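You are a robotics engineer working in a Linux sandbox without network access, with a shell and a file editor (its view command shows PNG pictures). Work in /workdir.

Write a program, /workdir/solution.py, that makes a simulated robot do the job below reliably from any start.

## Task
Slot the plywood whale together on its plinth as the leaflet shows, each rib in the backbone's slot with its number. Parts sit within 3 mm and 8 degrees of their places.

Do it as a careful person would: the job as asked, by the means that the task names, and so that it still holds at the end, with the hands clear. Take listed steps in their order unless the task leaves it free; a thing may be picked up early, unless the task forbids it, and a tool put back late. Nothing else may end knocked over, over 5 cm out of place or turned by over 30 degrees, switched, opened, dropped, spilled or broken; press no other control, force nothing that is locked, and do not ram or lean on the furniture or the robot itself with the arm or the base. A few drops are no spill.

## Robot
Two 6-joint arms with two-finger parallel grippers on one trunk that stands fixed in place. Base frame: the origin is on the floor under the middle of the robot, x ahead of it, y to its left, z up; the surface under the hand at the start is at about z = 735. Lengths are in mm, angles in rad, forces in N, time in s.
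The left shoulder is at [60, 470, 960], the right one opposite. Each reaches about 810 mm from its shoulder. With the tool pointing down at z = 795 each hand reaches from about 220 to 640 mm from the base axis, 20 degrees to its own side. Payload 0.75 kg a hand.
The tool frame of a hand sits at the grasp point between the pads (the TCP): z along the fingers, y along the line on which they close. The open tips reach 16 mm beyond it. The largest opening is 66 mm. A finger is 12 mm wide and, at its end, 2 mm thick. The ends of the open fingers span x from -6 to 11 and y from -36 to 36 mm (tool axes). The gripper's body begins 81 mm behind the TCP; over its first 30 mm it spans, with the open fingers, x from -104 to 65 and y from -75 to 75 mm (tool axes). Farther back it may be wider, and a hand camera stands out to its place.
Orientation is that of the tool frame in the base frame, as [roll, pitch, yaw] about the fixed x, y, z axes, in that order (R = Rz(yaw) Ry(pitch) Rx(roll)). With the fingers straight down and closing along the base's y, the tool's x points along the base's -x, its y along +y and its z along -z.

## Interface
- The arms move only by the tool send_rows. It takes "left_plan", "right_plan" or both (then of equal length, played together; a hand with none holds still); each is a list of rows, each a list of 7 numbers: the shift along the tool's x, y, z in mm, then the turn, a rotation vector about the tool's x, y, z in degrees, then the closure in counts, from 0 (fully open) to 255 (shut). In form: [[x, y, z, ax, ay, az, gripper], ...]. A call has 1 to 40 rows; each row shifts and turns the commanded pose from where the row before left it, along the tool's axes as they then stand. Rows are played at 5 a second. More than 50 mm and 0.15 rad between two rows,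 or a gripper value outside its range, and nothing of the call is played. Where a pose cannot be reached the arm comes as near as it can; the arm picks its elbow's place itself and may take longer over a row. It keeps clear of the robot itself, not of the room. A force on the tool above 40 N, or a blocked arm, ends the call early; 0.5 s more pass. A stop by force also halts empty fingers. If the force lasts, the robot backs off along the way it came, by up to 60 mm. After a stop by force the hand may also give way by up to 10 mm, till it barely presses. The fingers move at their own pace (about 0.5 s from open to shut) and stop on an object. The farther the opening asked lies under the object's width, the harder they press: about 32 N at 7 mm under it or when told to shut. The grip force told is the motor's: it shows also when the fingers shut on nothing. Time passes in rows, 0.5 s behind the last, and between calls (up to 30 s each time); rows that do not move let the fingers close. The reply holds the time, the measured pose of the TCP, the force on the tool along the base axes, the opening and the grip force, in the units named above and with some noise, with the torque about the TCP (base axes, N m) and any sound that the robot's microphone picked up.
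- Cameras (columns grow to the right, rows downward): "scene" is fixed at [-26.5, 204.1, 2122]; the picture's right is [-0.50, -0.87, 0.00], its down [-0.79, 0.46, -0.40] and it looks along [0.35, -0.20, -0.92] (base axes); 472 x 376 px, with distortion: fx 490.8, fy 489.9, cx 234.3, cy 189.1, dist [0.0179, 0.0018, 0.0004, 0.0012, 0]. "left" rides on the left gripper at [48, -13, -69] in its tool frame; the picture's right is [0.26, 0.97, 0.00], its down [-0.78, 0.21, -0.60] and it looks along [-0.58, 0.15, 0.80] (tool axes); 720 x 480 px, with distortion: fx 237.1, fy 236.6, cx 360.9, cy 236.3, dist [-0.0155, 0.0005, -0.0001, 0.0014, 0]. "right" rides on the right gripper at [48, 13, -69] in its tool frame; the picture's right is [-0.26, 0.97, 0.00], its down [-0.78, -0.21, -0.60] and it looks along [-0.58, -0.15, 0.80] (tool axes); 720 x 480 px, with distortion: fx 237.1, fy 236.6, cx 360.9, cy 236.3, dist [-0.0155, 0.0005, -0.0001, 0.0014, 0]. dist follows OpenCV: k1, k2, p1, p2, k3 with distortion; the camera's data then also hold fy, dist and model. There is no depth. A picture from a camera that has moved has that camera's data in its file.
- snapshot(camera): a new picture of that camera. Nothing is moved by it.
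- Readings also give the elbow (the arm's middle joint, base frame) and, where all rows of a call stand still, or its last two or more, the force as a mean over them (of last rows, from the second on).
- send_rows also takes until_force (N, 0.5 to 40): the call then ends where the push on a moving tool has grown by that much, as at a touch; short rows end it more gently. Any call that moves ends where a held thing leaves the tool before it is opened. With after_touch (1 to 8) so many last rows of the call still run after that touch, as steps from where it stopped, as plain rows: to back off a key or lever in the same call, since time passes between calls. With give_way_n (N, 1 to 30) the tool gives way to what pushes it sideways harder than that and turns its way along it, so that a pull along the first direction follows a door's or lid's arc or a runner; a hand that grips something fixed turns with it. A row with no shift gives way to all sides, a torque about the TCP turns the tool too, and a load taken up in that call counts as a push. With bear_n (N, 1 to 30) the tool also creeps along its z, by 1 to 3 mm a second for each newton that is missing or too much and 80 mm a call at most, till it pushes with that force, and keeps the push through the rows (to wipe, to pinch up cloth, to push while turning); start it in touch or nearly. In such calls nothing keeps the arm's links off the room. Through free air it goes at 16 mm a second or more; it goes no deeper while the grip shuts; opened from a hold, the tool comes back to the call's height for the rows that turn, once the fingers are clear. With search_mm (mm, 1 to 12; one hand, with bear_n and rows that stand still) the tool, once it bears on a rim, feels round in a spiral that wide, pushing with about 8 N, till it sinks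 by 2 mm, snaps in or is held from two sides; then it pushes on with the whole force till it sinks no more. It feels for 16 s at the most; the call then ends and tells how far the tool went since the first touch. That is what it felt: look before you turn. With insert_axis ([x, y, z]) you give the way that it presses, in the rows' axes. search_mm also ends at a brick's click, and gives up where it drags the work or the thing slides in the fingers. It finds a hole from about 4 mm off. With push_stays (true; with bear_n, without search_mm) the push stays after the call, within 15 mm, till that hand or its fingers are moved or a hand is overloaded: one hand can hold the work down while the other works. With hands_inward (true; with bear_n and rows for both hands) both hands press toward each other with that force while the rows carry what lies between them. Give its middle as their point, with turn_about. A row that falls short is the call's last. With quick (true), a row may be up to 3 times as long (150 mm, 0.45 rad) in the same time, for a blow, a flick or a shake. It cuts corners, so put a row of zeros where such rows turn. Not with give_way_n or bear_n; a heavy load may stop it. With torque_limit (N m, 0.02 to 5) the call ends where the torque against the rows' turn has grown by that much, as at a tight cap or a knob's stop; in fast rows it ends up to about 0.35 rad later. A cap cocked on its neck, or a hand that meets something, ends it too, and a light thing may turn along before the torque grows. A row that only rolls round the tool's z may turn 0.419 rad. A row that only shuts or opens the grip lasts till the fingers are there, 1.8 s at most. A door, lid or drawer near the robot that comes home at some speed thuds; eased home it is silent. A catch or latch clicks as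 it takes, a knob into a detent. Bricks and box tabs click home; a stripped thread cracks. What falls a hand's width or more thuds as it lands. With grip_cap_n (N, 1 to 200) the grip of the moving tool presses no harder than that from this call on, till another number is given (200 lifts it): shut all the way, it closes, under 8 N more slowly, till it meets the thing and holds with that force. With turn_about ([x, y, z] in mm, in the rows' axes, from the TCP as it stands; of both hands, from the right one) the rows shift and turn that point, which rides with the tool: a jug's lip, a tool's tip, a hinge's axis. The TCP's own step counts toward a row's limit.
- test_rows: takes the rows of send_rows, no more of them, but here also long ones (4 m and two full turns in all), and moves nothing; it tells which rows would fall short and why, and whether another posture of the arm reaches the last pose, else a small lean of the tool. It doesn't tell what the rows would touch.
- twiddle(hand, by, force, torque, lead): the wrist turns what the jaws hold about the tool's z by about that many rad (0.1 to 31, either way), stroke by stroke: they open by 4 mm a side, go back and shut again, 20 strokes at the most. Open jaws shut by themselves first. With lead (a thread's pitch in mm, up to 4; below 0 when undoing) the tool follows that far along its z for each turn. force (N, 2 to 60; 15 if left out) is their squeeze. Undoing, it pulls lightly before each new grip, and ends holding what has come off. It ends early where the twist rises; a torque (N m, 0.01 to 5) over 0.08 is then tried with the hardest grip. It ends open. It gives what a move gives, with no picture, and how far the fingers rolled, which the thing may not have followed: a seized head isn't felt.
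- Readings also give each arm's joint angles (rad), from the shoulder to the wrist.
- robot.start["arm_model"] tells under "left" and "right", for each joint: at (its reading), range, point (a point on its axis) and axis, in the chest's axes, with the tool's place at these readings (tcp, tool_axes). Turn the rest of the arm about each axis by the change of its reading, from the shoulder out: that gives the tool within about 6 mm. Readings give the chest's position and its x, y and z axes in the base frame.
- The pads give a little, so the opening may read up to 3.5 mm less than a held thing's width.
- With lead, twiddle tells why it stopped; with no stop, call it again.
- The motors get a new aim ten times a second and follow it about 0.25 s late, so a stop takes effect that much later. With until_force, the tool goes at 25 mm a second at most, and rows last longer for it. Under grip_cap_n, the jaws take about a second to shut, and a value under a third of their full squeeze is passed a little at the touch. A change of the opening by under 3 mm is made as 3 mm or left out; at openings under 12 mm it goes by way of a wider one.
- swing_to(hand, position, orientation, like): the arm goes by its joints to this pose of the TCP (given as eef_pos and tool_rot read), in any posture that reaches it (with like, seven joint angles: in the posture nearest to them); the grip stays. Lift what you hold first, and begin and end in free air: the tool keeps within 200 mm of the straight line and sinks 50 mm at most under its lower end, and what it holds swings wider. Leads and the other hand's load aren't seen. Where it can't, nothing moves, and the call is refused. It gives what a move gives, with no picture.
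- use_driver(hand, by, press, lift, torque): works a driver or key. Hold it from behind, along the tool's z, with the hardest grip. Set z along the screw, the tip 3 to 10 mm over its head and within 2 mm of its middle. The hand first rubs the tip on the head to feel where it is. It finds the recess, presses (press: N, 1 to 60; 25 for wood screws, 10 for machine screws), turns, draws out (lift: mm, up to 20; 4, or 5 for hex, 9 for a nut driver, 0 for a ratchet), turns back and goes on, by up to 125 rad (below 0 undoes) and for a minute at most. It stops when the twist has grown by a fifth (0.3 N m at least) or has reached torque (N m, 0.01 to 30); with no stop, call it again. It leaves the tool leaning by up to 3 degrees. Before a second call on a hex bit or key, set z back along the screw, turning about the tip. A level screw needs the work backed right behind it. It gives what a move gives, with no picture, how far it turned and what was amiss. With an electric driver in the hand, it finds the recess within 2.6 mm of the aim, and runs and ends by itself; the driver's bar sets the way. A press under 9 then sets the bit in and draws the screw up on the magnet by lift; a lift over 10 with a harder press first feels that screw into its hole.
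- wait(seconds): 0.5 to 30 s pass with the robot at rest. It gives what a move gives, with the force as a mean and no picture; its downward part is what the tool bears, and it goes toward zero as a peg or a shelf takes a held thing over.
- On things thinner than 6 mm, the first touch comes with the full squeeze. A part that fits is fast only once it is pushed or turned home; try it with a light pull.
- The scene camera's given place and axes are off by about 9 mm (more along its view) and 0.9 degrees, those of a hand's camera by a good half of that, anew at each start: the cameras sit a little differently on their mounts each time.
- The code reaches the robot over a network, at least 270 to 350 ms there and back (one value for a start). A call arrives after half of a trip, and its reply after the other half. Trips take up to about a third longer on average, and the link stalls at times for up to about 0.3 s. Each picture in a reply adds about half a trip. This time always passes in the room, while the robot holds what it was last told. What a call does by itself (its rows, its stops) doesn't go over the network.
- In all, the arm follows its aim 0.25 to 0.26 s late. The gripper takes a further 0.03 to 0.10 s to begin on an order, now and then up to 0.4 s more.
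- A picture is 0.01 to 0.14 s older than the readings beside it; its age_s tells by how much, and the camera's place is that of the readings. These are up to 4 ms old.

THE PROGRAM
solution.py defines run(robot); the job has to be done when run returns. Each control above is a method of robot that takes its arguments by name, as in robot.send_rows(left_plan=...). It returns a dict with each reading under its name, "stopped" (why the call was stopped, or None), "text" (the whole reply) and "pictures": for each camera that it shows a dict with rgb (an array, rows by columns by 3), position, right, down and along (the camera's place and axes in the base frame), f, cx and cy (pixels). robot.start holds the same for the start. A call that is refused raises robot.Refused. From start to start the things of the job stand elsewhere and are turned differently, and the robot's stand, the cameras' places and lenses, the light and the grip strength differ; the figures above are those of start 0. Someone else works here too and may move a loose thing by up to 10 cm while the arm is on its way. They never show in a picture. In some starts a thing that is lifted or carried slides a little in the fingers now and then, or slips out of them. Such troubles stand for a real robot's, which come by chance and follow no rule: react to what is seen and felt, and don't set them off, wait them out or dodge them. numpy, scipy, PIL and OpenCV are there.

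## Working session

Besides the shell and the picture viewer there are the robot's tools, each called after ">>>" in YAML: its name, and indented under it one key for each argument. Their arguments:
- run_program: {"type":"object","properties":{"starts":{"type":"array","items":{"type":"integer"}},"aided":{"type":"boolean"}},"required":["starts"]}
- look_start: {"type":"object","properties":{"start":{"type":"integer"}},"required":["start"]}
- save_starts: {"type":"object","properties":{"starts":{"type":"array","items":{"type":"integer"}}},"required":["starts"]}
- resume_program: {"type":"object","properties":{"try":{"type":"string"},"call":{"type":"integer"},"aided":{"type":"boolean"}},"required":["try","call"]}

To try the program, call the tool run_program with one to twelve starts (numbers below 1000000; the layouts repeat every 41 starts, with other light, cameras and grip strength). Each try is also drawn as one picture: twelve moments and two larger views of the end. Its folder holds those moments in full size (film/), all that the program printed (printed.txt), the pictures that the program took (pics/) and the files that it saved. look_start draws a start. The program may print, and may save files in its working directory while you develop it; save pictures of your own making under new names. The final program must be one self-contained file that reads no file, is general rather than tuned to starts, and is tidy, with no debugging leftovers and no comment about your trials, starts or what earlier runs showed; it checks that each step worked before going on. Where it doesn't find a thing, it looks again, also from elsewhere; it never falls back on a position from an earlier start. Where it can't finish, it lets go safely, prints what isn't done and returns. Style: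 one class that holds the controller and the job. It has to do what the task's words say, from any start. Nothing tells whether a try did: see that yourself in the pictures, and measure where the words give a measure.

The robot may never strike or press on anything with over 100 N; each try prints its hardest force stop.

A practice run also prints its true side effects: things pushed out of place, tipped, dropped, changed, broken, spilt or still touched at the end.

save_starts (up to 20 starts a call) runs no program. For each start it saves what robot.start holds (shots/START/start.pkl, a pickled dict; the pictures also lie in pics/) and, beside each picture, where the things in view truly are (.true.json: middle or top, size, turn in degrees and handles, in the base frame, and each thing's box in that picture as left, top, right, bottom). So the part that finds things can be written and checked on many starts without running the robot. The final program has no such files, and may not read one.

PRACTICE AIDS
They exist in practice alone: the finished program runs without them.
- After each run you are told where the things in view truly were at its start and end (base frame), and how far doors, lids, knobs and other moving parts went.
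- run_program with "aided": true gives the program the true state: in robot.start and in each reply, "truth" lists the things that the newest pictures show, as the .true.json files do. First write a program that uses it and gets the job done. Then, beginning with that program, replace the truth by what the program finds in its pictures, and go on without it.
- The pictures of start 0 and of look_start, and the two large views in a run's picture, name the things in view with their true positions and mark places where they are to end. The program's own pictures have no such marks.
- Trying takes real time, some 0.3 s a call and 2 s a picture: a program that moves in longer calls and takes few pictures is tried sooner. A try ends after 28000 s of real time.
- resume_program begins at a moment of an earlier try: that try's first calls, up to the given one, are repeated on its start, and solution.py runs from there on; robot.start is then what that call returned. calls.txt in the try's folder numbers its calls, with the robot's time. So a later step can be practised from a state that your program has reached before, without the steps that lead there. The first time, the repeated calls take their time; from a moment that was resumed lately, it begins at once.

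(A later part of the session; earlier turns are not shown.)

```bash
cd /workdir && cat src/c_vision.py
```

```text
# ---------------------------------------------------------------- pictures

NEAR = 12.0


def make_view(picture):
    """A picture with its lens; `pose` is the camera's pose as the robot gives it."""
    axes = np.array([picture["right"], picture["down"], picture["along"]], float).T
    rgb = np.asarray(picture["rgb"], "f4")
    return Record(rgb=rgb, size=np.array(rgb.shape[1::-1]),
                  pose=pose(picture["position"], Rotation.from_matrix(axes).as_matrix()),
                  focal=np.array([picture["f"], picture.get("fy", picture["f"])]),
                  centre=np.array([picture["cx"], picture["cy"]]),
                  dist=np.array(picture.get("dist", np.zeros(5)), float))


def project(view, points):
    """Undistorted pixels of points in the camera's frame."""
    return points[..., :2] / np.maximum(points[..., 2:], 1e-3) * view.focal + view.centre


def colours_at(view, pixels):
    """The picture's colours at a 2-D array of undistorted pixels."""
    x, y = np.moveaxis(np.clip((pixels - view.centre) / view.focal, -3, 3), -1, 0)
    k1, k2, p1, p2 = view.dist[:4]
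    r2 = x * x + y * y
    radial = 1 + k1 * r2 + k2 * r2 * r2
    u = (x * radial + 2 * p1 * x * y + p2 * (r2 + 2 * x * x)) * view.focal[0] + view.centre[0]
    v = (y * radial + p1 * (r2 + 2 * y * y) + 2 * p2 * x * y) * view.focal[1] + view.centre[1]
    return cv2.remap(view.rgb, u.astype("f4"), v.astype("f4"), cv2.INTER_LINEAR,
                     borderMode=cv2.BORDER_REPLICATE)


def clip_near(polygon):
    out = []
    for a, b in zip(polygon, np.roll(polygon, -1, 0)):
        if a[2] >= NEAR:
            out.append(a)
        if (a[2] >= NEAR) != (b[2] >= NEAR):
            out.append(a + (b - a) * (NEAR - a[2]) / (b[2] - a[2]))
    return np.array(out)


def render(view, bodies):
    """Which face of which body each pixel shows; bodies are (mesh, pose in the camera's frame)."""
    width, height = view.size
    face_at = np.zeros((height, width), np.int32)
    nearness = np.zeros((height, width), "f4")
    columns, rows = np.arange(width, dtype="f4"), np.arange(height, dtype="f4")[:, None]
    planes, materials, owners, starts = [np.zeros((1, 3))], [[UNKNOWN]], [[-1]], []
    count = 1
    for index, (shape, place) in enumerate(bodies):
        points = apply(place, shape.points)
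        normals = shape.normals @ place[:3, :3].T
        offsets = np.einsum("ij,ij->i", normals, points[shape.first])
        plane = normals / np.minimum(offsets, -1e-6)[:, None]
        plane[:, :2] /= view.focal
        plane[:, 2] -= plane[:, :2] @ view.centre
        pixels = project(view, points)
        ahead = points[:, 2] >= NEAR
        outside = (pixels.max(0) < 0).any() or (pixels.min(0) > view.size).any()
        for k in np.flatnonzero(offsets < -1e-3) if ahead.any() and not outside else ():
            face = shape.faces[k]
            if not ahead[face].any():
                continue
            outline = pixels[face] if ahead[face].all() else project(view, clip_near(points[face]))
            x0, y0 = np.maximum(outline.min(0), 0).astype(int)
            x1, y1 = np.minimum(outline.max(0) + 2, view.size).astype(int)
            if x1 <= x0 or y1 <= y0:
                continue
            mask = np.zeros((y1 - y0, x1 - x0), np.uint8)
            cv2.fillPoly(mask, [np.round((outline - (x0, y0)) * 16).astype(np.int32)], 1, shift=4)
            a, b, c = plane[k].astype("f4")
            near = np.minimum(a * columns[x0:x1] + b * rows[y0:y1] + c,
                              1 / max(points[face, 2].min(), NEAR) * 1.001)
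            front = (mask > 0) & (near > nearness[y0:y1, x0:x1])
            nearness[y0:y1, x0:x1][front] = near[front]
            face_at[y0:y1, x0:x1][front] = count + k
        starts.append(count)
        count += len(plane)
        planes.append(plane)
        materials.append(shape.materials)
        owners.append(np.full(len(plane), index))
    return Record(face_at=face_at, planes=np.vstack(planes), starts=starts,
                  materials=np.concatenate(materials), owners=np.concatenate(owners))


def edge_samples(view, bodies, wanted, spacing):
    """Points on the visible edges of the wanted bodies, with the materials on either side."""
    drawn = render(view, bodies)
    found = []
    for index in wanted:
        shape, place = bodies[index]
        points = apply(place, shape.points)
        a, b = points[shape.edges[:, 0]], points[shape.edges[:, 1]]
        depth = np.maximum(np.minimum(a[:, 2], b[:, 2]), 50)
        counts = np.clip(np.round(np.linalg.norm(b - a, axis=1) * view.focal[0] / depth / spacing), 1, 90)
        counts = counts.astype(int)
        edge = np.repeat(np.arange(len(a)), counts)
        share = (np.arange(len(edge)) - np.repeat(np.cumsum(counts) - counts, counts) + 0.5) / counts[edge]
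        along = (b - a)[edge]
        spot = a[edge] + along * share[:, None]
        pixel = project(view, spot)
        tangent = project(view, spot + 1e-3 * along) - pixel
        length = np.linalg.norm(tangent, axis=1) + 1e-12
        normal = tangent[:, ::-1] * (1, -1) / length[:, None]
        keep = (spot[:, 2] > NEAR) & (pixel > 7).all(1) & (pixel < view.size - 8).all(1) & (length > 2e-3)
        keep &= (length * 1e3 / counts[edge] > 0.4 * spacing) | (np.arange(len(edge)) % 2 == 0)
        edge, spot, pixel, normal = edge[keep], spot[keep], pixel[keep], normal[keep]
        beside = np.round(pixel[:, None] + normal[:, None] * np.array([-2.8, -1.6, 1.6, 2.8])[:, None]).astype(int)
        faces = drawn.face_at[beside[..., 1], beside[..., 0]]
        material = drawn.materials[faces]
        own = shape.edge_faces[edge] + drawn.starts[index]
        keep = (faces[:, 1:3, None] == own[:, None]).any((1, 2))
        near = np.einsum("nkj,nj->nk", drawn.planes[faces[:, 1:3]], np.c_[pixel, np.ones(len(pixel))])
        keep &= (near * spot[:, 2:] < 1.004).all(1)
        keep &= (material[:, 0] == material[:, 1]) & (material[:, 2] == material[:, 3])
        keep &= (material[:, 1] != material[:, 2]) & (material != HIDDEN).all(1)
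        found.append((spot[keep], pixel[keep], normal[keep], material[keep, 1:3],
                      np.full(keep.sum(), index), edge[keep]))
    names = ("spot", "pixel", "normal", "sides", "body", "edge")
    return Record(drawn=drawn, **{n: np.concatenate(column) for n, column in zip(names, zip(*found))})


def tint(colour):
    """Hue of a colour, drawn toward grey where it is too dark to tell."""
    logs = np.log(colour + 14.0)
    return np.stack([logs[..., 0] - logs[..., 1], logs[..., 2] - logs[..., 1]], -1)


def likeness(colour, material, palette):
    """How well colours fit a material (0 to 1), whatever the shade that it lies in."""
    expected = palette[material]
    ratio = (colour.sum(-1) + 6) / (expected.sum(-1) + 6)
    shade = np.clip(ratio, 0.3, 1.7)
    miss = ((tint(colour) - tint(expected * shade[..., None])) ** 2).sum(-1) / 0.2 ** 2
    miss = miss + (np.log(ratio / shade) / 0.3) ** 2
    return np.where(material == UNKNOWN, 0.6, np.exp(-0.5 * miss))


def edge_candidates(view, samples, reach, keep=4):
    """The best few colour steps on each sample's normal: their offsets (px) and scores."""
    steps = np.arange(-reach - 3, reach + 4)
    line = samples.pixel[:, None] + samples.normal[:, None] * steps[:, None]
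    across = samples.normal[:, None, ::-1] * (1, -1)
    profile = sum(colours_at(view, line + across * k) for k in (-1, 0, 1)) / 3
    before, after = profile[:, :-4], profile[:, 4:]
    slope = profile[:, 3:-1] - profile[:, 1:-3]
    first, second = samples.sides[:, :1], samples.sides[:, 1:]
    expected = view.palette[second] - view.palette[first]
    expected /= np.linalg.norm(expected, axis=-1, keepdims=True) + 1e-6
    size = np.linalg.norm(slope, axis=-1)
    agree = np.einsum("ntc,nkc->nt", slope, expected) / (size + 1e-6)
    open_side = (samples.sides == UNKNOWN).any(1)[:, None]
    agree = np.where(open_side, 0.8 + 0.2 * agree, np.clip(0.35 + 0.9 * agree, 0, 1))
    contrast = size / (12 + 0.12 * np.linalg.norm(before + after, axis=-1) / 2)
    score = contrast ** 2 / (1 + contrast ** 2) * agree
    score *= (0.2 + 0.8 * likeness(before, first, view.palette)) * (0.2 + 0.8 * likeness(after, second, view.palette))
    low, mid, high = size[:, :-2], size[:, 1:-1], size[:, 2:]
    score = np.where((mid >= low) & (mid > high), score[:, 1:-1], 0)
    offset = steps[3:-3] + 0.5 * (high - low) / np.maximum(2 * mid - low - high, 1e-6)
    best = np.argsort(-score, 1)[:, :keep]
    score = np.take_along_axis(score, best, 1)
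    return np.where(score > 0, np.take_along_axis(offset, best, 1), 0), score


def sensitivity(view, samples, frame):
    """How far each sample moves along its normal (px) under a twist of the given frame."""
    gain = samples.normal * view.focal / samples.spot[:, 2:]
    pull = np.c_[gain, -(gain * samples.spot[:, :2]).sum(1) / samples.spot[:, 2]] @ frame[:3, :3]
    return np.c_[pull, np.cross(apply(inv(frame), samples.spot), pull)]


SAMPLE_WEIGHT = 0.25


def settle(jacobian, offset, score, start, widths):
    """Robust least squares on the candidates, with a unit prior on every parameter."""
    now = start.copy()
    for width in widths:
        miss = offset - (jacobian @ (now - start))[:, None]
        weight = score * np.exp(-0.5 * (miss / width) ** 2)
        weight /= weight.sum(1, keepdims=True) + 0.12
        weight *= SAMPLE_WEIGHT / width ** 2
        info = (jacobian.T * weight.sum(1)) @ jacobian + np.eye(len(now))
        now = now + np.linalg.solve(info, jacobian.T @ (weight * miss).sum(1) - now)
    return now, info


def support(offset, score, shift, width):
    return (score * np.exp(-0.5 * ((offset - shift[:, None]) / width) ** 2)).max(1)


def best_start(jacobian, offset, score, start, reach):
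    """Tries many draws from the prior and settles the most promising of them."""
    draws = np.random.default_rng(0).normal(size=(200 * reach, len(start))) - start
    draws[0] = 0
    grid = np.arange(-reach - 1, reach + 2)
    table = (score[:, None] * np.exp(-0.5 * ((offset[:, None] - grid[:, None]) / (1.5 + reach / 16)) ** 2)).max(2)
    table[:, [0, -1]] = 0
    some = np.arange(0, len(score), max(1, len(score) // 300))
    cells = np.clip(np.round(draws @ jacobian[some].T).astype(int) + reach + 1, 0, len(grid) - 1)
    results = []
    for k in [0, *np.argsort(-table[some, cells].sum(1))[:9]]:
        shifted = offset - (jacobian @ draws[k])[:, None]
        now, _ = settle(jacobian, shifted, score, start + draws[k], np.geomspace(3 + reach / 10, 1, 10))
        merit = support(offset, score, jacobian @ (now - start), 1.2).sum() - now @ now
        results.append((merit, now))
    return max(results, key=lambda result: result[0])[1]


def refine(view, bodies, wanted, slopes, state, reach):
    """One round of laying the wanted bodies' edges on the picture's, looking at most `reach` px aside.

    slopes[k] tells how body k twists with each of the unknowns, which now stand at `state`.
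    """
    samples = edge_samples(view, bodies, wanted, 4 if reach < 8 else 6)
    samples.state, samples.info, samples.hit, samples.reach = state, np.eye(len(state)), np.zeros(0, bool), 3
    if not len(samples.spot):
        return samples
    jacobian = np.zeros((len(samples.spot), len(state)))
    for k in wanted:
        jacobian[samples.body == k] = sensitivity(view, samples, bodies[k][1])[samples.body == k] @ slopes[k]
    reach = samples.reach = int(min(reach, 5 + 3.5 * np.percentile(np.linalg.norm(jacobian, axis=1), 90)))
    offset, score = edge_candidates(view, samples, reach, 4 + reach // 12)
    if reach >= 8:
        samples.state = best_start(jacobian, offset, score, state, reach)
    else:
        widths = (2.5, 2, 1.5, 1.2, 1, 1, 0.8, 0.8) if reach > 3 else (1.2, 1, 0.8, 0.7, 0.6, 0.6)
        samples.state, samples.info = settle(jacobian, offset, score, state, widths)
    samples.shift = jacobian @ (samples.state - state)
    samples.hit = support(offset, score, samples.shift, 1.0) > 0.12
    return samples


def flattened(view, plane, half, cell):
    """The picture as it lies on a plane (given in the camera's frame), and where the plane is in it."""
    x, y = np.meshgrid(*[np.arange(-n, n + 1) * cell for n in half])
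    points = apply(plane, np.dstack([x, y, 0 * x]))
    pixels = project(view, points)
    return colours_at(view, pixels), (points[..., 2] > NEAR) & (pixels > 0).all(2) & (pixels < view.size - 1).all(2)


def template(palette, eye, bodies, plane, half, cell):
    """How bodies on the table would look from the eye, flattened on a plane (all in the base frame)."""
    along = plane[:3, 3] - eye
    distance = np.linalg.norm(along)
    aim = pose(eye, Rotation.align_vectors([along], [(0, 0, 1)])[0].as_matrix())
    size = int(2.6 * np.hypot(*half))
    view = Record(size=np.array([size, size]), focal=np.full(2, distance / cell), centre=np.full(2, size / 2),
                  dist=np.zeros(5))
    drawn = render(view, [(shape, inv(aim) @ place) for shape, place in bodies])
    materials = np.where(drawn.materials == UNKNOWN, TABLE, drawn.materials)[drawn.face_at]
    view.rgb = cv2.GaussianBlur(palette[materials].astype("f4"), (0, 0), 0.9)
    return flattened(view, inv(aim) @ plane, half, cell)[0]


def best_match(view, eye, bodies, middle, span, angles, cell):
    """Slides and turns the bodies over the table about `middle`; gives the best likeness and move."""
    points = np.vstack([apply(inv(middle) @ place, shape.points) for shape, place in bodies])
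    half = ((abs(points[:, :2]).max(0) + 12) / cell).astype(int)
    model = np.sqrt(template(view.palette, eye[:3, 3], bodies, middle, half, cell))
    slide = int(span / cell)
    best = (-1.0, np.eye(4))
    for angle in angles:
        plane = middle @ turn("z", angle)
        picture, inside = flattened(view, inv(eye) @ plane, half + slide, cell)
        picture[~inside] = view.palette[TABLE]
        scores = cv2.matchTemplate(np.sqrt(picture) + grain(picture.shape), model, cv2.TM_CCOEFF_NORMED)
        _, score, _, at = cv2.minMaxLoc(scores)
        if score > best[0]:
            best = (score, plane @ move(*(np.array(at) - slide) * cell) @ inv(middle))
    return best


def grain(shape):
    """A little noise, so that a blank stretch of table is like nothing."""
    return np.random.default_rng(0).normal(0, 0.35, shape).astype("f4")
```

```bash
cd /workdir && cat src/d_core.py
```

```text
# ---------------------------------------------------------------- the controller and the job

HANDS = ("left", "right")
SIDE = {"left": 1, "right": -1}
OTHER = {"left": "right", "right": "left"}
GRIP_COUNTS = ((0, 8.0, 18.9, 34.9, 49.9, 65.9), (255, 225, 180, 120, 60, 0))
FRICTION = np.array([0.003, 0.012, 0.006, 0.002, 0.002, 0.002])
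SHOULDER = np.eye(6)[1]
UP = np.array([0.0, 0.0, 1.0])
HAND_OVER_COST = 8.0

# What stands on the table: about where (seen from the plinth), how far from there (mm) and how much turned (degrees).
STATIONS = {"plinth": (None, 220, 25), "rest": ((20, 135), 100, 20), "block": ((70, -140), 150, 40),
            "left rack": ((-370, 50), 170, 40), "right rack": ((380, 50), 170, 40)}


class Trouble(Exception):
    """A step did not work out."""


class Lost(Trouble):
    """A thing is not where it was last seen."""


class WhaleBuilder:
    """Keeps one estimate of where the hands, the cameras and all the things truly are, and builds by it.

    Each of them is a node with a place in its parent's frame. All their errors share one
    covariance, and every picture narrows it.
    """

    def __init__(self, robot):
        self.robot = robot
        self.nodes, self.arms, self.covariance = {}, {}, np.zeros((0, 0))
        start = robot.start
        chest = pose(start["chest position"], np.transpose(start["chest axes"]))
        for hand in HANDS:
            reading = self.reading_in(start, hand)
            arm = self.arms[hand] = arm_geometry(start["arm_model"][hand], chest)
            arm.command, arm.reading, arm.grip, arm.grasp = reading, reading, 0, None
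            arm.friction, arm.sag, arm.trend = FRICTION, np.zeros(6), np.zeros(6)
            self.add_node(hand, None, reading, ARM_ERRORS)
            self.add_node(hand + " camera", hand, inv(reading) @ make_view(start["pictures"][hand]).pose,
                          spread((4, 4, 6), 0.5))
        self.add_node("scene camera", None, make_view(start["pictures"]["scene"]).pose, spread((9, 9, 15), 0.9))
        self.add_node("trunk", None, chest, np.zeros(6))
        self.take_readings(start)

    # ------------------------------------------------------------ where things are

    def add_node(self, name, parent, place, sigma):
        first = len(self.covariance)
        self.covariance = block_diag(self.covariance, np.diag(sigma ** 2))
        self.nodes[name] = Record(parent=parent, place=place, basis=np.eye(6),
                                  errors=np.zeros(len(sigma)), span=slice(first, first + len(sigma)))

    def where(self, name):
        node = self.nodes[name]
        return self.where(node.parent) @ node.place if node.parent else node.place

    def slopes(self, name):
        """How a node twists, in the base frame, with each of the errors."""
        node = self.nodes[name]
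        slopes = self.slopes(node.parent) if node.parent else np.zeros((6, len(self.covariance)))
        slopes[:, node.span] += adjoint(self.where(name)) @ node.basis
        return slopes

    def family(self, name):
        """A node and all that rides on it."""
        return [name] + [member for child, node in self.nodes.items() if node.parent == name
                         for member in self.family(child)]

    def correct(self, errors):
        for node in self.nodes.values():
            node.errors = node.errors + errors[node.span]
            node.place = node.place @ twist(node.basis @ errors[node.span])
        for hand, arm in self.arms.items():
            self.nodes[hand].place = self.tool_for(hand, arm.reading)

    def loosen(self, name, sigma, about=np.eye(4)):
        """Allows that a node has twisted by about sigma, about a frame given in its own."""
        first, root = self.nodes[name].span.start, adjoint(about) * sigma
        self.covariance[first:first + 6, first:first + 6] += root @ root.T

    def attach(self, name, parent, place, sigma, about=np.eye(4)):
        node = self.nodes[name]
        node.parent, node.place = parent, place
        self.covariance[node.span] = self.covariance[:, node.span] = 0
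        self.loosen(name, sigma, about)

    def remember(self):
        return self.covariance.copy(), {name: Record(**vars(node)) for name, node in self.nodes.items()}

    def recall(self, memory):
        self.covariance = memory[0].copy()
        self.nodes = {name: Record(**vars(node)) for name, node in memory[1].items()}

    @staticmethod
    def reading_in(reply, hand):
        return pose(reply[hand + "_eef_pos"], Rotation.from_euler("xyz", reply[hand + "_tool_rot"]).as_matrix())

    def take_readings(self, reply):
        for hand, arm in self.arms.items():
            reading, node = self.reading_in(reply, hand), self.nodes[hand]
            self.loosen(hand, spread(0.5, 0.2) * np.sqrt(min(apart(arm.reading, reading) / 150, 1)))
            arm.reading, arm.opening = reading, reply[hand + "_opening"]
            node.place, node.basis = true_tool(arm, reading, node.errors)

    def tool_for(self, hand, reading):
        return true_tool(self.arms[hand], reading, self.nodes[hand].errors)[0]

    def reading_for(self, hand, tool):
        """What the arm reads when its tool is truly at this pose."""
        reading = tool
        for _ in range(3):
            reading = reading @ inv(self.tool_for(hand, reading)) @ tool
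        return reading

    # ------------------------------------------------------------ looking

    def picture(self, camera):
        view = make_view(self.robot.snapshot(camera=camera)["pictures"][camera])
        view.eye, view.palette = camera + " camera", PALETTE
        return view

    def bodies(self, view, wanted):
        """All that may show in a view, as (name of its node, mesh, pose)."""
        bodies = [(name, SHAPES[name], self.where(name)) for name in self.nodes if name in SHAPES and name != "leaflet"]
        for hand, arm in self.arms.items():
            own = view.eye in self.family(hand)
            solids = jaws(arm.opening, hand in wanted) if own else hand_solids(arm.opening)
            bodies += [(hand, shape, self.where(hand) @ place) for shape, place in solids]
        return bodies

    def register(self, view, wanted):
        """Corrects the estimate by the edges of the wanted things; tells how many of each one's were met."""
        def relative(name, place):
            return adjoint(inv(place)) @ (self.slopes(name) - self.slopes(view.eye))

        scale = np.array([1, 1, 1, 60, 60, 60])[:, None]
        seen = np.vstack([scale * relative(name, self.where(name)) for name in wanted])
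        variances, directions = np.linalg.eigh(seen @ self.covariance @ seen.T)
        free = variances > 0.02 ** 2
        gain = self.covariance @ seen.T @ directions[:, free] / np.sqrt(variances[free])
        state, reach = np.zeros(free.sum()), 60
        while True:
            bodies, eye = self.bodies(view, wanted), inv(self.where(view.eye))
            chosen = [k for k, body in enumerate(bodies) if body[0] in wanted]
            samples = refine(view, [(shape, eye @ place) for _, shape, place in bodies], chosen,
                             {k: relative(bodies[k][0], bodies[k][2]) @ gain for k in chosen}, state, reach)
            self.correct(gain @ (samples.state - state))
            if samples.reach <= 3:
                break
            state, reach = samples.state, 12 if samples.reach > 20 else 6 if samples.reach > 7 else 3
        self.covariance -= gain @ (np.eye(len(state)) - np.linalg.inv(samples.info)) @ gain.T
        samples.names = np.array([body[0] for body in bodies])[samples.body]
        return samples

    def search(self, view, name, span, angles):
        """Finds a thing on the table within span of its estimate, by how it looks from above."""
        eye, start, score = self.where(view.eye), self.where(name), 0
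        bodies = [(SHAPES[member], self.where(member)) for member in self.family(name)]
        points = np.vstack([apply(inv(level(start, 0)) @ place, shape.points) for shape, place in bodies])
        middle = level(start, 0) @ move(*(points[:, :2].min(0) + points[:, :2].max(0)) / 2, np.median(points[:, 2]))
        cell = max(1.5, np.linalg.norm(middle[:3, 3] - eye[:3, 3]) / view.focal[0])
        shift = np.eye(4)
        for span, angles in ((span, angles), (15, np.arange(-6, 6.1, 1.5))):
            score, step = best_match(view, eye, [(shape, shift @ place) for shape, place in bodies],
                                     shift @ middle, span, angles, cell)
            shift = step @ shift
        return score, shift @ start

    def observe(self, name, eye, place, sigma):
        """Takes in that a thing looks to lie at this place on the table from this camera."""
        rows = [0, 1, 5]
        for _ in range(2):
            now = self.where(name)
            seen = (adjoint(inv(now)) @ (self.slopes(name) - self.slopes(eye)))[rows]
            gain = self.covariance @ seen.T @ np.linalg.inv(seen @ self.covariance @ seen.T + np.diag(sigma[rows] ** 2))
            relative = inv(self.where(eye)) @ place
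            self.correct(gain @ untwist(inv(now) @ place)[rows])
            place = self.where(eye) @ relative
        self.covariance -= gain @ seen @ self.covariance

    # ------------------------------------------------------------ moving

    def play(self, hand, commands, opening=None, pace=30.0, still=2):
        """Sends the commanded pose through these poses, by at most `pace` mm a row."""
        arm, poses = self.arms[hand], []
        if opening is not None:
            arm.grip = int(round(np.interp(opening, *GRIP_COUNTS)))
        last = arm.command
        for goal in commands:
            step = untwist(inv(last) @ goal)
            count = int(np.ceil(max(np.linalg.norm(step[:3]) / pace, np.linalg.norm(step[3:]) / min(0.13, pace / 100))))
            poses += [between(last, goal, (k + 1) / count) for k in range(count)]
            arm.trend = np.clip(arm.trend + (joints_for(arm, goal) - joints_for(arm, last)) / arm.friction, -1, 1)
            last = goal
        poses += [last] * still
        for first in range(0, len(poses), 40):
            rows = []
            for goal in poses[first:first + 40]:
                step = untwist(inv(arm.command) @ goal)
                shift, degrees = step[:3].round(1), np.degrees(step[3:]).round(2)
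                rows.append([*shift.tolist(), *degrees.tolist(), arm.grip])
                arm.command = arm.command @ twist(np.r_[shift, np.radians(degrees)])
            reply = self.robot.send_rows(**{hand + "_plan": rows})
            self.take_readings(reply)
            if reply["stopped"] or "out of reach" in reply["text"]:
                arm.command = arm.reading
                raise Trouble(f"the {hand} arm stopped short")

    def lag(self, hand):
        arm = self.arms[hand]
        return joints_for(arm, arm.reading) - joints_for(arm, arm.command)

    def drive(self, hand, change, pace=10.0, free=True):
        """Turns the joints by these angles, commanding each as far beyond as its sag and its friction ask.

        In free air, what each joint then lacks corrects those two.
        """
        arm = self.arms[hand]
        way = np.sign(change) * (abs(change) > 0.0008)
        turning = way * arm.trend < 0.8
        expected = np.where(way, arm.sag - way * arm.friction, self.lag(hand))
        command = joints_for(arm, arm.reading) + change * abs(way) - expected
        path = [command]
        if abs(command - joints_for(arm, arm.command))[1] < 0.005:
            path.insert(0, command - SHOULDER * np.copysign(0.007, way[1] or arm.trend[1]))
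        self.play(hand, [tool_at(arm, joints) for joints in path], pace=pace)
        if free:
            miss = (self.lag(hand) - expected) * abs(way)
            arm.sag = arm.sag + miss * np.where(turning, 0.35, 0.5)
            arm.friction = np.clip(arm.friction - 0.2 * miss * way * turning, FRICTION / 2, FRICTION * 2)

    def steer(self, hand, tool, pace=10.0, free=True):
        """Moves to a true pose near by."""
        arm = self.arms[hand]
        self.drive(hand, joints_for(arm, self.reading_for(hand, tool)) - joints_for(arm, arm.reading), pace, free)

    def advance(self, hand, focus, goal, way, stride=4.0, free=True):
        """Takes a frame that rides on the tool along `way` to its goal, stride by stride; tells whether it got there."""
        def left():
            return (goal[:3, 3] - (self.where(hand) @ focus)[:3, 3]) @ way

        count = int(np.ceil(max(left(), 0.1) / stride))
        for back in np.linspace(left(), 0, count + 1)[1:]:
            self.steer(hand, move(*(-back * way)) @ goal @ inv(focus), free=free)
            if left() - back > 4 + stride / 2:
                return False
        return True

    def enter(self, hand, focus, goal, tolerance=0.45, free=True, joints=(3, 4)):
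        """Lowers a frame that rides on the tool onto its goal by the shoulder alone, so that no other joint jerks.

        First the wrist is trimmed till the shoulder's arc leads there.
        """
        used = [1, *joints]
        for _ in range(12):
            levers = (adjoint(inv(focus)) @ self.nodes[hand].basis[:, 12:18])[:3]
            change = np.zeros(6)
            change[used] = np.linalg.solve(levers[:, used], (inv(self.where(hand) @ focus) @ goal)[:3, 3])
            trim = change * (abs(change) * np.linalg.norm(levers, axis=0) > tolerance) * (1 - SHOULDER)
            if not trim.any():
                break
            self.drive(hand, trim, free=free)
        self.drive(hand, change * SHOULDER, free=False)
        return _

    def back_off(self, hand, way, careful, farther=0.0):
        """Draws the hand out along `way`, in small strides for the first stretch."""
        start = self.where(hand)
        self.advance(hand, PAD, move(*(careful * way)) @ start @ PAD, way, 5, False)
        if farther:
            self.steer(hand, raised(self.arms[hand], move(*((careful + farther) * way)) @ start, 0), 15)

    def margin(self, hand, tool):
        return reach_margin(self.arms[hand], self.reading_for(hand, tool))

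    def obstacles(self, hand, ignore=()):
        """What a hand may run into: points on all edges, and the big convex things."""
        names = [name for name in self.nodes if name in SHAPES and name not in [*ignore, *self.family(hand)]]
        points = [apply(self.where(name), EDGE_POINTS[name]) for name in names]
        other = OTHER[hand]
        if other not in ignore:
            points.append(apply(self.where(other), hand_points(self.arms[other].opening)))
        return np.vstack(points), [(SHAPES[name], self.where(name)) for name in names if name in CONVEX]

    def load(self, hand):
        """The hand's solids, and boxes round what it holds."""
        return hand_solids(self.arms[hand].opening) + [(bounding_box(SHAPES[name]), self.nodes[name].place)
                                                       for name in self.family(hand) if name in SHAPES]

    @staticmethod
    def clearance(solids, tool, obstacles):
        """How far solids that ride on the tool stay from the table and the obstacles."""
        points, convex = obstacles
        points = apply(inv(tool), points[np.linalg.norm(points - tool[:3, 3], axis=1) < 420])
        corners = np.vstack([apply(tool @ place, shape.points) for shape, place in solids])
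        return min(corners[:, 2].min() - TABLE_TOP,
                   *[gap(shape, apply(inv(place), points)) for shape, place in solids],
                   *[gap(shape, apply(inv(place), corners)) for shape, place in convex])

    def travel(self, hand, tool, opening=None):
        """Goes to a pose in free air: up, over with all joints turning evenly, and down."""
        arm, solids, obstacles = self.arms[hand], self.load(hand), self.obstacles(hand)
        ends = arm.command, self.reading_for(hand, tool)
        routes = []
        for height in (0, 30, 60, 100, 150, 220):
            top = min(end[2, 3] for end in ends) + height
            start, goal = [raised(arm, end, max(top - end[2, 3], 0)) for end in ends]
            first, last = joints_for(arm, start), joints_for(arm, goal)
            path = [between(ends[0], start, 0.5),
                    *[tool_at(arm, joints) for joints in np.linspace(first, last, int(abs(last - first).max() / 0.08) + 6)],
                    between(goal, ends[1], 0.5), ends[1]]
            room = min(self.clearance(solids, self.tool_for(hand, step), obstacles)
                       + max(0, 25 - min(apart(step, end) for end in ends) / 2) for step in path)
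            routes.append((room, path))
            if room > 30:
                break
        room, path = max(routes, key=lambda route: route[0])
        if room < 15:
            raise Trouble(f"the {hand} hand finds no free way")
        self.play(hand, path, opening, 40)
        arm.sag = self.lag(hand) + arm.trend * arm.friction

    def calibrate_fingers(self, hand):
        """Finds how the camera sits by the fingers' outline against the room."""
        self.travel(hand, facing((450, SIDE[hand] * 400, 1130), 0, pitch=50))
        for opening in (66, 19):
            self.play(hand, [], opening, still=4)
            self.register(self.picture(hand), [hand])
```

```bash
cd /workdir && cat src/e_plan.py src/f_job.py
```

```text
    # ------------------------------------------------------------ planning

    def seat(self, name):
        parent, place, _ = SEATS[name]
        return self.where(parent) @ place

    def efforts(self, hand, name, grasps, place, lift, most_slack):
        """What it costs the hand to work with each grasp when the part is at this place; infinite where it cannot."""
        obstacles, costs = self.obstacles(hand, [name, OTHER[hand]]), np.full(len(grasps), np.inf)
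        for k, grasp in enumerate(grasps):
            tool = place @ grasp.tool
            if tool[2, 2] > -0.2 or reach_margin(self.arms[hand], tool) < -30:
                continue
            reach = min(self.margin(hand, move(z=z) @ tool) for z in (0, lift))
            if reach > 0:
                room = self.clearance(hand_solids(grasp.width + min(grasp.slack, most_slack)), tool, obstacles)
                if room > 1.5:
                    costs[k] = 12 / (reach + 2) + 6 / room
        return costs

    def meeting(self, grasps):
        """A place in the air where each hand can hold a part by its grasp, or None."""
        left, right = grasps["left"], grasps["right"]
        if left.tool[:3, 2] @ right.tool[:3, 2] > 0.35:
            return None
        for a, b in ((left, right), (right, left)):
            points = apply(inv(a.tool) @ b.tool, hand_points(b.width + min(b.slack, 12)))
            if any(gap(shape, apply(inv(place), points)) < 6 for shape, place in hand_solids(a.width + min(a.slack, 12))):
                return None
        directions = [right.tool[:3, 2] - left.tool[:3, 2], right.tool[:3, 2] + left.tool[:3, 2] + 1e-3 * left.tool[:3, 0]]
        middle, places = (left.tool[:3, 3] + right.tool[:3, 3]) / 2, []
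        for pitch in (0, 25, 50, 75, 100):
            for skew in (0, -25, 25):
                aim = (turn("z", skew) @ turn("y", -pitch))[:3, :3]
                rotation = Rotation.align_vectors([aim[:, 1], -aim[:, 2]], directions, [np.inf, 1])[0].as_matrix()
                place = pose((350 + pitch, 0, 960), rotation) @ move(*-middle)
                places.append((min(self.margin(hand, place @ grasps[hand].tool @ move(z=z))
                                   for hand in HANDS for z in (0, -60)), place))
        reach, place = max(places, key=lambda entry: entry[0])
        return place if reach > 8 else None

    def plan(self, name):
        """The cheapest chain of grasps that brings a part, from hand to hand, to its seat.

        Gives the chain as (hand, grasp, place of the hand-over), and how the part is turned in its seat.
        """
        grasps, holder, queue = GRASPS[name], self.nodes[name].parent, []
        if holder in HANDS:
            grasps = [Record(**{**vars(self.arms[holder].grasp), "tool": inv(self.nodes[name].place)}), *grasps]
            queue.append((0, 0, ((holder, 0),)))
        else:
            for hand in HANDS:
                for k, cost in enumerate(self.efforts(hand, name, grasps, self.where(name), 25, 16)):
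                    if cost < np.inf:
                        heappush(queue, (0, cost + grasps[k].cost, ((hand, k),)))
        turns = [np.eye(4)] if name in ("backbone", "fluke", "name plate") else [np.eye(4), turn("z", 180)]
        seating = {hand: np.array([self.efforts(hand, name, grasps, self.seat(name) @ turned, SEATS[name][2] + 8, 7)
                                   for turned in turns]) for hand in HANDS}
        best, reached = (np.inf, None), {}
        while queue and queue[0][0] < best[0]:
            _, cost, chain = heappop(queue)
            hand, k = chain[-1]
            if (hand, k) in reached:
                continue
            place = self.meeting({h: grasps[j] for h, j in chain[-2:]}) if len(chain) > 1 else np.eye(4)
            if place is None:
                continue
            reached[hand, k] = place
            best = min(best, (cost + seating[hand][:, k].min(), chain), key=lambda entry: entry[0])
            for j, onward in enumerate(seating[OTHER[hand]].min(0)):
                total = cost + HAND_OVER_COST + grasps[j].cost
                if len(chain) < 4 and total < best[0]:
                    heappush(queue, (total + min(onward, HAND_OVER_COST), total, (*chain, (OTHER[hand], j))))
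        if best[1] is None:
            raise Trouble(f"no hand can bring the {name} to its seat")
        hand, k = best[1][-1]
        self.plan_cost = best[0]
        return [(h, grasps[j], reached[h, j]) for h, j in best[1]], turns[seating[hand][:, k].argmin()]
    # ------------------------------------------------------------ finding the kit

    @staticmethod
    def play_of(name):
        """How loosely a part sits in a slot."""
        if name == "fluke":
            return spread((1, 0.3, 1), (0.5, 2, 0.5))
        if name == "backbone":
            return spread((1, 0.2, 0.3), (0.7, 0.15, 0.15))
        return spread((0.3, 0.15, 0.2), (0.7, 0.4, 0.25))

    def station(self, name):
        parent = self.nodes[name].parent
        return self.station(parent) if parent else name

    def shapes_on(self, name):
        return [member for member in self.family(name) if member in SHAPES]

    def allow_for(self, name, size):
        """Allows that a thing has been pushed over the table, or has slid in the fingers, by about `size` mm."""
        node = self.nodes[name]
        if node.parent in HANDS:
            self.loosen(name, spread((1, 0.05, 1), (0.2, 2, 0.2)) * size, inv(node.place) @ PAD)
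        else:
            self.loosen(name, spread((1, 1, 0), (0, 0, 0.4)) * size)

    def look(self, hand, *stations):
        """Corrects the estimate by a picture from a hand; tries a wider fit where a thing is not met as expected."""
        things = [name for root in (*stations, hand) for name in (self.shapes_on(root)[:1])]
        wanted = [name for thing in things for name in self.shapes_on(thing)]
        for name in wanted:
            if self.nodes[name].parent:
                self.loosen(name, spread(0.05, 0.05))

        def share(samples, thing):
            hits = samples.hit[np.isin(samples.names, self.shapes_on(thing))]
            return (hits.sum() + 4) / (len(hits) + 6)

        view, before = self.picture(hand), self.remember()
        best = self.register(view, wanted)
        for size in (3, 10):
            doubtful = [thing for thing in things if share(best, thing) < 0.55]
            if not doubtful:
                break
            kept = self.remember()
            self.recall(before)
            for thing in doubtful:
                self.allow_for(thing, size)
            again = self.register(view, wanted)
            if sum(share(again, thing) - share(best, thing) for thing in things) > 0.12:
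                best = again
            else:
                self.recall(kept)
        for thing in things:
            if share(best, thing) < 0.35 and thing in stations:
                self.recall(before)
                raise Lost(thing)
        return best

    def park(self, hand):
        tool = facing((300, SIDE[hand] * 560, 1000), 0)
        if apart(self.where(hand), tool) > 50:
            self.travel(hand, tool)

    def view_from(self, hand, target, distance, yaw, pitch):
        tools = [facing(target, distance, yaw, pitch + more) for more in (0, 10, -10, 20, -20, 30)]
        self.park(OTHER[hand])
        self.travel(hand, next((tool for tool in tools if self.margin(hand, tool) > 0), tools[0]), 66)

    def survey(self):
        """Finds the plinth, the racks and the rest of the kit from above, and then from near by."""
        for hand in HANDS:
            self.calibrate_fingers(hand)
            self.park(hand)
        view = self.picture("scene")
        for name, (guess, span, angle) in STATIONS.items():
            place = self.where("plinth") @ move(*guess) if guess else move(460, 20, TABLE_TOP) @ turn("z", -90)
            self.add_node(name, None, place, spread((span, span, 0), (0, 0, angle)))
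            for part, (store, spot, _) in STORES.items():
                if store == name:
                    self.add_node(part, name, spot, self.play_of(part))
            score, place = self.search(view, name, span, np.arange(-angle, angle + 1, 5))
            self.observe(name, view.eye, place, spread(4, 2))
            say('found', name, round(score, 2), deg(place))
        self.add_node("leaflet", None, self.where("rest") @ move(0, 28), np.zeros(6))
        for hand in HANDS:
            side = SIDE[hand]
            for distance, yaw, pitch in ((170, -30, 20), (130, -60, 15), (130, -90, 30), (130, 0, 30)):
                self.view_from(hand, apply(self.where("plinth"), (-side * 70, 0, 20)), distance, side * yaw, pitch)
                self.look(hand, "plinth")
            self.view_from(hand, apply(self.where(hand + " rack"), (0, 0, 30)), 170, 0, 5)
            self.look(hand, hand + " rack")

    # ------------------------------------------------------------ handling a part

    def holds(self, hand):
        arm = self.arms[hand]
        return arm.grasp is not None and -max(3, arm.grasp.width / 6) < arm.opening - arm.grasp.width < 3

    def grip(self, hand, name, grasp, way):
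        """Comes in along `way`, looking, shuts the fingers on a part and checks that they have it."""
        def goal(back):
            return move(*(-back * way)) @ self.where(name) @ grasp.tool @ PAD

        arm, station = self.arms[hand], self.station(name)
        for back, stride, tolerance in ((28, 14, 1.5), (0, 6, min(1.0, grasp.slack / 4))):
            self.look(hand, station)
            self.line_up(hand, PAD, goal(back), way, tolerance if back == 0 else 4)
            if self.advance(hand, PAD, goal(back), way, stride, 12) > 12:
                raise Trouble(f"the fingers do not get to the {name}")
        self.look(hand, station)
        self.line_up(hand, PAD, goal(0), way, 1.0)
        say('   grip miss', deg(inv(goal(0)) @ self.where(hand) @ PAD))
        arm.grasp = grasp
        self.play(hand, [], 0, still=3)
        if not self.holds(hand):
            raise Trouble(f"the fingers have missed the {name}")
        place = PAD @ twist(untwist(inv(self.where(hand) @ PAD) @ goal(0)) * (1, 0, 1, 0, 1, 0)) @ inv(grasp.tool @ PAD)
        sigma = spread((1, 0.25, 1), (0.6, 2, 0.5)) if grasp.width < 7 else spread((1, 0.7, 1), (2.5, 2, 2))
        self.attach(name, hand, place, sigma, inv(place) @ PAD)

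    def let_go(self, hand, way):
        """Opens the fingers a little and draws the hand out along `way`."""
        arm = self.arms[hand]
        grasp, arm.grasp = arm.grasp, None
        self.play(hand, [], grasp.width + min(grasp.slack, 8), still=3)
        self.back_off(hand, way, 26, 50)

    def pick(self, hand, name, grasp):
        station, depth = self.station(name), SEATS[name][2] if self.station(name) == "plinth" else STORES[name][2]
        self.park(OTHER[hand])
        self.travel(hand, raised(self.arms[hand], self.where(name) @ grasp.tool, 85), grasp.width + min(grasp.slack, 16))
        self.grip(hand, name, grasp, -UP)
        self.allow_for(station, 0.5)
        self.back_off(hand, UP, depth + 8, 55)
        self.check_load(hand, name, station)

    def check_load(self, hand, name, *stations):
        if not self.holds(hand):
            raise Trouble(f"the {name} has slipped out of the fingers")
        self.look(hand, *stations)
        say('   in hand', deg(inv(PAD) @ self.nodes[name].place @ self.arms[hand].grasp.tool @ PAD))

    def hand_over(self, hand, name, grasp, place):
        """Passes a part to this hand from the other, at a place in the air."""
        giver = OTHER[hand]
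        self.park(hand)
        self.travel(giver, place @ inv(self.nodes[name].place))
        self.check_load(giver, name)
        tool = self.where(name) @ grasp.tool
        self.travel(hand, tool @ move(z=-60), grasp.width + min(grasp.slack, 12))
        self.grip(hand, name, grasp, tool[:3, 2])
        self.let_go(giver, -self.where(giver)[:3, 2])
        self.park(giver)
        self.check_load(hand, name)

    def set_in(self, hand, name, turned):
        """Lowers a part into its seat, a little aside each time that it catches on the rim, and lets go."""
        def goal(height, aside=(0, 0)):
            return move(*aside, height) @ self.seat(name) @ turned

        def held():
            return self.nodes[name].place

        arm, (parent, spot, depth) = self.arms[hand], SEATS[name]
        self.park(OTHER[hand])
        self.travel(hand, raised(arm, goal(depth) @ inv(held()), 70))
        self.check_load(hand, name, "plinth")
        self.line_up(hand, held(), goal(depth + 20), -UP, 4)
        self.advance(hand, held(), goal(depth + 20), -UP, 14)
        for aside in ((0, 0), (0, 0), (1.5, 0), (-1.5, 0), (0, 1.5), (0, -1.5)):
            self.check_load(hand, name, "plinth")
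            self.line_up(hand, held(), goal(depth + 5, aside), -UP, 1.2)
            self.advance(hand, held(), goal(depth + 5, aside), -UP, 6)
            self.check_load(hand, name, "plinth")
            self.line_up(hand, held(), goal(depth + 3, aside), -UP, 0.7)
            say('   hover miss', deg(inv(goal(depth + 4)) @ self.where(name)))
            strain = self.advance(hand, held(), goal(-12, aside), -UP)
            self.allow_for(name, 0.7)
            self.allow_for("plinth", 0.5)
            self.check_load(hand, name, "plinth")
            say('   seated', deg(inv(goal(0)) @ self.where(name)), 'strain', strain)
            height = self.where(name)[2, 3] - goal(0)[2, 3]
            self.ease(hand, strain)
            if abs(height) < 2.5:
                break
            self.back_off(hand, UP, depth + 15 - height)
        else:
            raise Trouble(f"the {name} does not go into its seat")
        self.attach(name, parent, spot @ turned, self.play_of(name) * 2)
        self.let_go(hand, UP)
        self.look(hand, "plinth")
        say('   placed', deg(inv(spot @ turned) @ self.nodes[name].place))

    def ease(self, hand, strain):
        """Takes back a push from above; the joints' play stays as it is."""
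        arm = self.arms[hand]
        trend = arm.trend
        self.play(hand, [move(z=0.8 * strain) @ arm.command], pace=6)
        arm.trend = trend

    def install(self, name):
        chain, turned = self.plan(name)
        say('=====', name, [(h, deg(g.tool @ PAD), g.width) for h, g, _ in chain])
        if self.nodes[name].parent not in HANDS:
            self.pick(chain[0][0], name, chain[0][1])
        for hand, grasp, place in chain[1:]:
            self.hand_over(hand, name, grasp, place)
        self.set_in(chain[-1][0], name, turned)

    def build(self):
        self.survey()
        for name in SEATS:
            self.install(name)
        for hand in HANDS:
            self.park(hand)


def run(robot):
    WhaleBuilder(robot).build()
```

```bash
cd /workdir && cat src/x_log.py; cat pl.py; cat vw.py; cat fake.py
```

```text
import pickle, os, re, traceback
np.set_printoptions(precision=2, suppress=True, linewidth=250)
def say(*a): print(*a, file=open('log.txt', 'a'))
def deg(p): t = untwist(p); return np.r_[t[:3], np.degrees(t[3:])]
class Dev(WhaleBuilder):
    n = 0
    def picture(self, camera, tag=''):
        v = super().picture(camera); v.n = self.n; self.n += 1; v.tag = tag; self.last_view = v
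        self.dump(v); return v
    def dump(self, v):
        d = dict(vars(v)); d['rgb'] = cv2.imencode('.png', v.rgb.astype('u1'))[1]
        d['where'] = {n: self.where(n) for n in self.nodes}; d['opening'] = {h: a.opening for h, a in self.arms.items()}
        pickle.dump(d, open(f'view_{v.n:03d}.pkl', 'wb'))
    def register(self, view, wanted):
        view.before = getattr(view, 'before', None) or (self.remember(), {h: Record(**vars(a)) for h, a in self.arms.items()}, list(wanted))
        before = {n: inv(self.where(view.eye)) @ self.where(n) for n in wanted}
        s = super().register(view, wanted)
        say('  reg', view.n, view.eye, ' '.join(f'{n.replace(" ", "")}:{s.hit[s.names == n].sum()}/{(s.names == n).sum()}' for n in wanted if (s.names == n).any()),
            'moved', deg(inv(before[wanted[0]]) @ inv(self.where(view.eye)) @ self.where(wanted[0])))
        return s
    def look(self, *a, **k):
        try: return super().look(*a, **k)
        finally: self.dump(self.last_view)
    def take_readings(self, reply):
        self.reply = reply; super().take_readings(reply)
    def play(self, hand, commands, *a, **k):
        try: super().play(hand, commands, *a, **k)
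        finally:
            r = self.reply; arm = self.arms[hand]
            say(hand[0], 't', r['t'], 'at', np.round(self.where(hand)[:3, 3], 1), 'lag', np.round(1000 * (joints_for(arm, arm.reading) - joints_for(arm, arm.command))).astype(int),
                'F', r[hand + '_wrist_force'], 'op', arm.opening, r['stopped'] or '', [l[:200] for l in r['text'].split('\n') if not re.match('(t:|left_|right_|left joints allow|right joints allow|chest|stops so|hardest|stopped|truth)', l)] or '')
def _trace(name):
    def f(self, *a, **k):
        say(' >', name, *[x for x in a if isinstance(x, (str, int, float))])
        try: return getattr(WhaleBuilder, name)(self, *a, **k)
        except Trouble as e:
            if not getattr(e, 'said', 0): say('!! TROUBLE in', name, type(e).__name__, e); e.said = 1
            raise
    setattr(Dev, name, f)
for _n in 'enter advance back_off travel grip let_go pick hand_over set_in install'.split(): _trace(_n)
def run(robot):
    b = Dev(robot)
    try: b.build()
    except Exception as e:
        say(traceback.format_exc()); print('EXC', repr(e))
        for c in ('scene', 'left', 'right'): b.picture(c)
from dev import *
import time
W=pickle.load(open('worlds.pkl','rb'))
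class R: pass
def world(s):
    r=R(); r.start=start(s); b=WhaleBuilder(r)
    for n,p in W[s].items():
        if n=='leaflet': p=W[s]['rest']@move(0,28)
        b.add_node(n,None,level(p,735),np.zeros(6))
    for part,(store,spot,_) in STORES.items(): b.add_node(part,store,spot,np.zeros(6))
    return b
def gname(g):
    p=g.tool@PAD; z=p[:3,2]
    return ('F%d'%round(np.degrees(np.arctan2(-z[0],-z[2]))) if g.width==6 else 'E%d'%round(np.degrees(np.arctan2(z[1],-z[2]))))+'@%d,%d'%(p[0,3],p[2,3])
if __name__=='__main__':
    if len(sys.argv)<2: print({n:len(g) for n,g in GRASPS.items()})
    for s in map(int,sys.argv[1:]):
        b=world(s); t=time.time(); out=[]
        for name in SEATS:
            try:
                chain,turned=b.plan(name)
                if b.plan_cost>5 or len(chain)>1: out.append(f"{name}[{b.plan_cost:.0f}] "+'>'.join(h[0]+gname(g) for h,g,_ in chain))
            except Trouble as e: out.append('!!!'+name); turned=np.eye(4)
            b.nodes[name].parent=SEATS[name][0]; b.nodes[name].place=SEATS[name][1]@turned
        print(s,round(time.time()-t),' | '.join(out),flush=True)
"""python vw.py RUN N N N ... : model edges over dumped views -> v/w.png"""
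from dev import *
def over(v,zoom=1,only=None,plain=False):
    eye=inv(v.where[v.eye]); names=[n for n in v.where if n in SHAPES and n not in('leaflet','trunk')]
    bodies=[(SHAPES[n],eye@v.where[n]) for n in names]; k=len(bodies)
    for h in HANDS: bodies+=[(s,eye@v.where[h]@p) for s,p in (jaws(v.opening[h]) if h in v.eye else hand_solids(v.opening[h]))]
    s=edge_samples(v,bodies,range(k),3)
    if plain: s.pixel=s.pixel[:0]
    im=draw(v,s,zoom,flip='scene' not in v.eye); cv2.putText(im,str(v.n),(6,22),0,.7,(255,255,0),2); return im
if __name__=='__main__':
    a=sys.argv[2:]; z=1
    if a[0][0]=='z': z=float(a.pop(0)[1:])
    ims=[over(LV(sys.argv[1],int(n.rstrip('p'))),z,plain=n.endswith('p')) for n in a]
    h,w=max(i.shape[0] for i in ims),max(i.shape[1] for i in ims)
    ims=[cv2.copyMakeBorder(i,0,h-i.shape[0],0,w-i.shape[1],0) for i in ims]
    save('w',tile(ims,min(len(ims),2)))
"""Offline smoke test: a robot that follows its rows exactly and returns the start pictures."""
import pickle,sys,os,numpy as np
from scipy.spatial.transform import Rotation as R
os.makedirs('/tmp/fk',exist_ok=True); os.chdir('/tmp/fk'); os.system('rm -f /tmp/fk/*')
st=pickle.load(open(f'/workdir/shots/{sys.argv[1]}/start.pkl','rb'))
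import json; st['truth']=json.load(open(f'/workdir/shots/{sys.argv[1]}/pics/000_scene.true.json'))['things']
class Robot:
    Refused=Exception; start=st
    def __init__(s): s.r=dict(st); s.r.update(stopped=None,text='')
    def send_rows(s,left_plan=None,right_plan=None,**k):
        for h,pl in(('left',left_plan),('right',right_plan)):
            for row in pl or []:
                assert np.linalg.norm(row[:3])<=50 and np.linalg.norm(row[3:6])<=8.59 and len(pl)<=40
                Q=R.from_euler('xyz',s.r[h+'_tool_rot']); s.r[h+'_eef_pos']=s.r[h+'_eef_pos']+Q.apply(row[:3]); s.r[h+'_tool_rot']=(Q*R.from_rotvec(row[3:6],degrees=True)).as_euler('xyz')
        return dict(s.r)
    def snapshot(s,camera): return dict(pictures={camera:st['pictures'][camera]})
g={}; exec(compile(open('/workdir/solution.py').read(),'/workdir/solution.py','exec'),g); g['run'](Robot())
```

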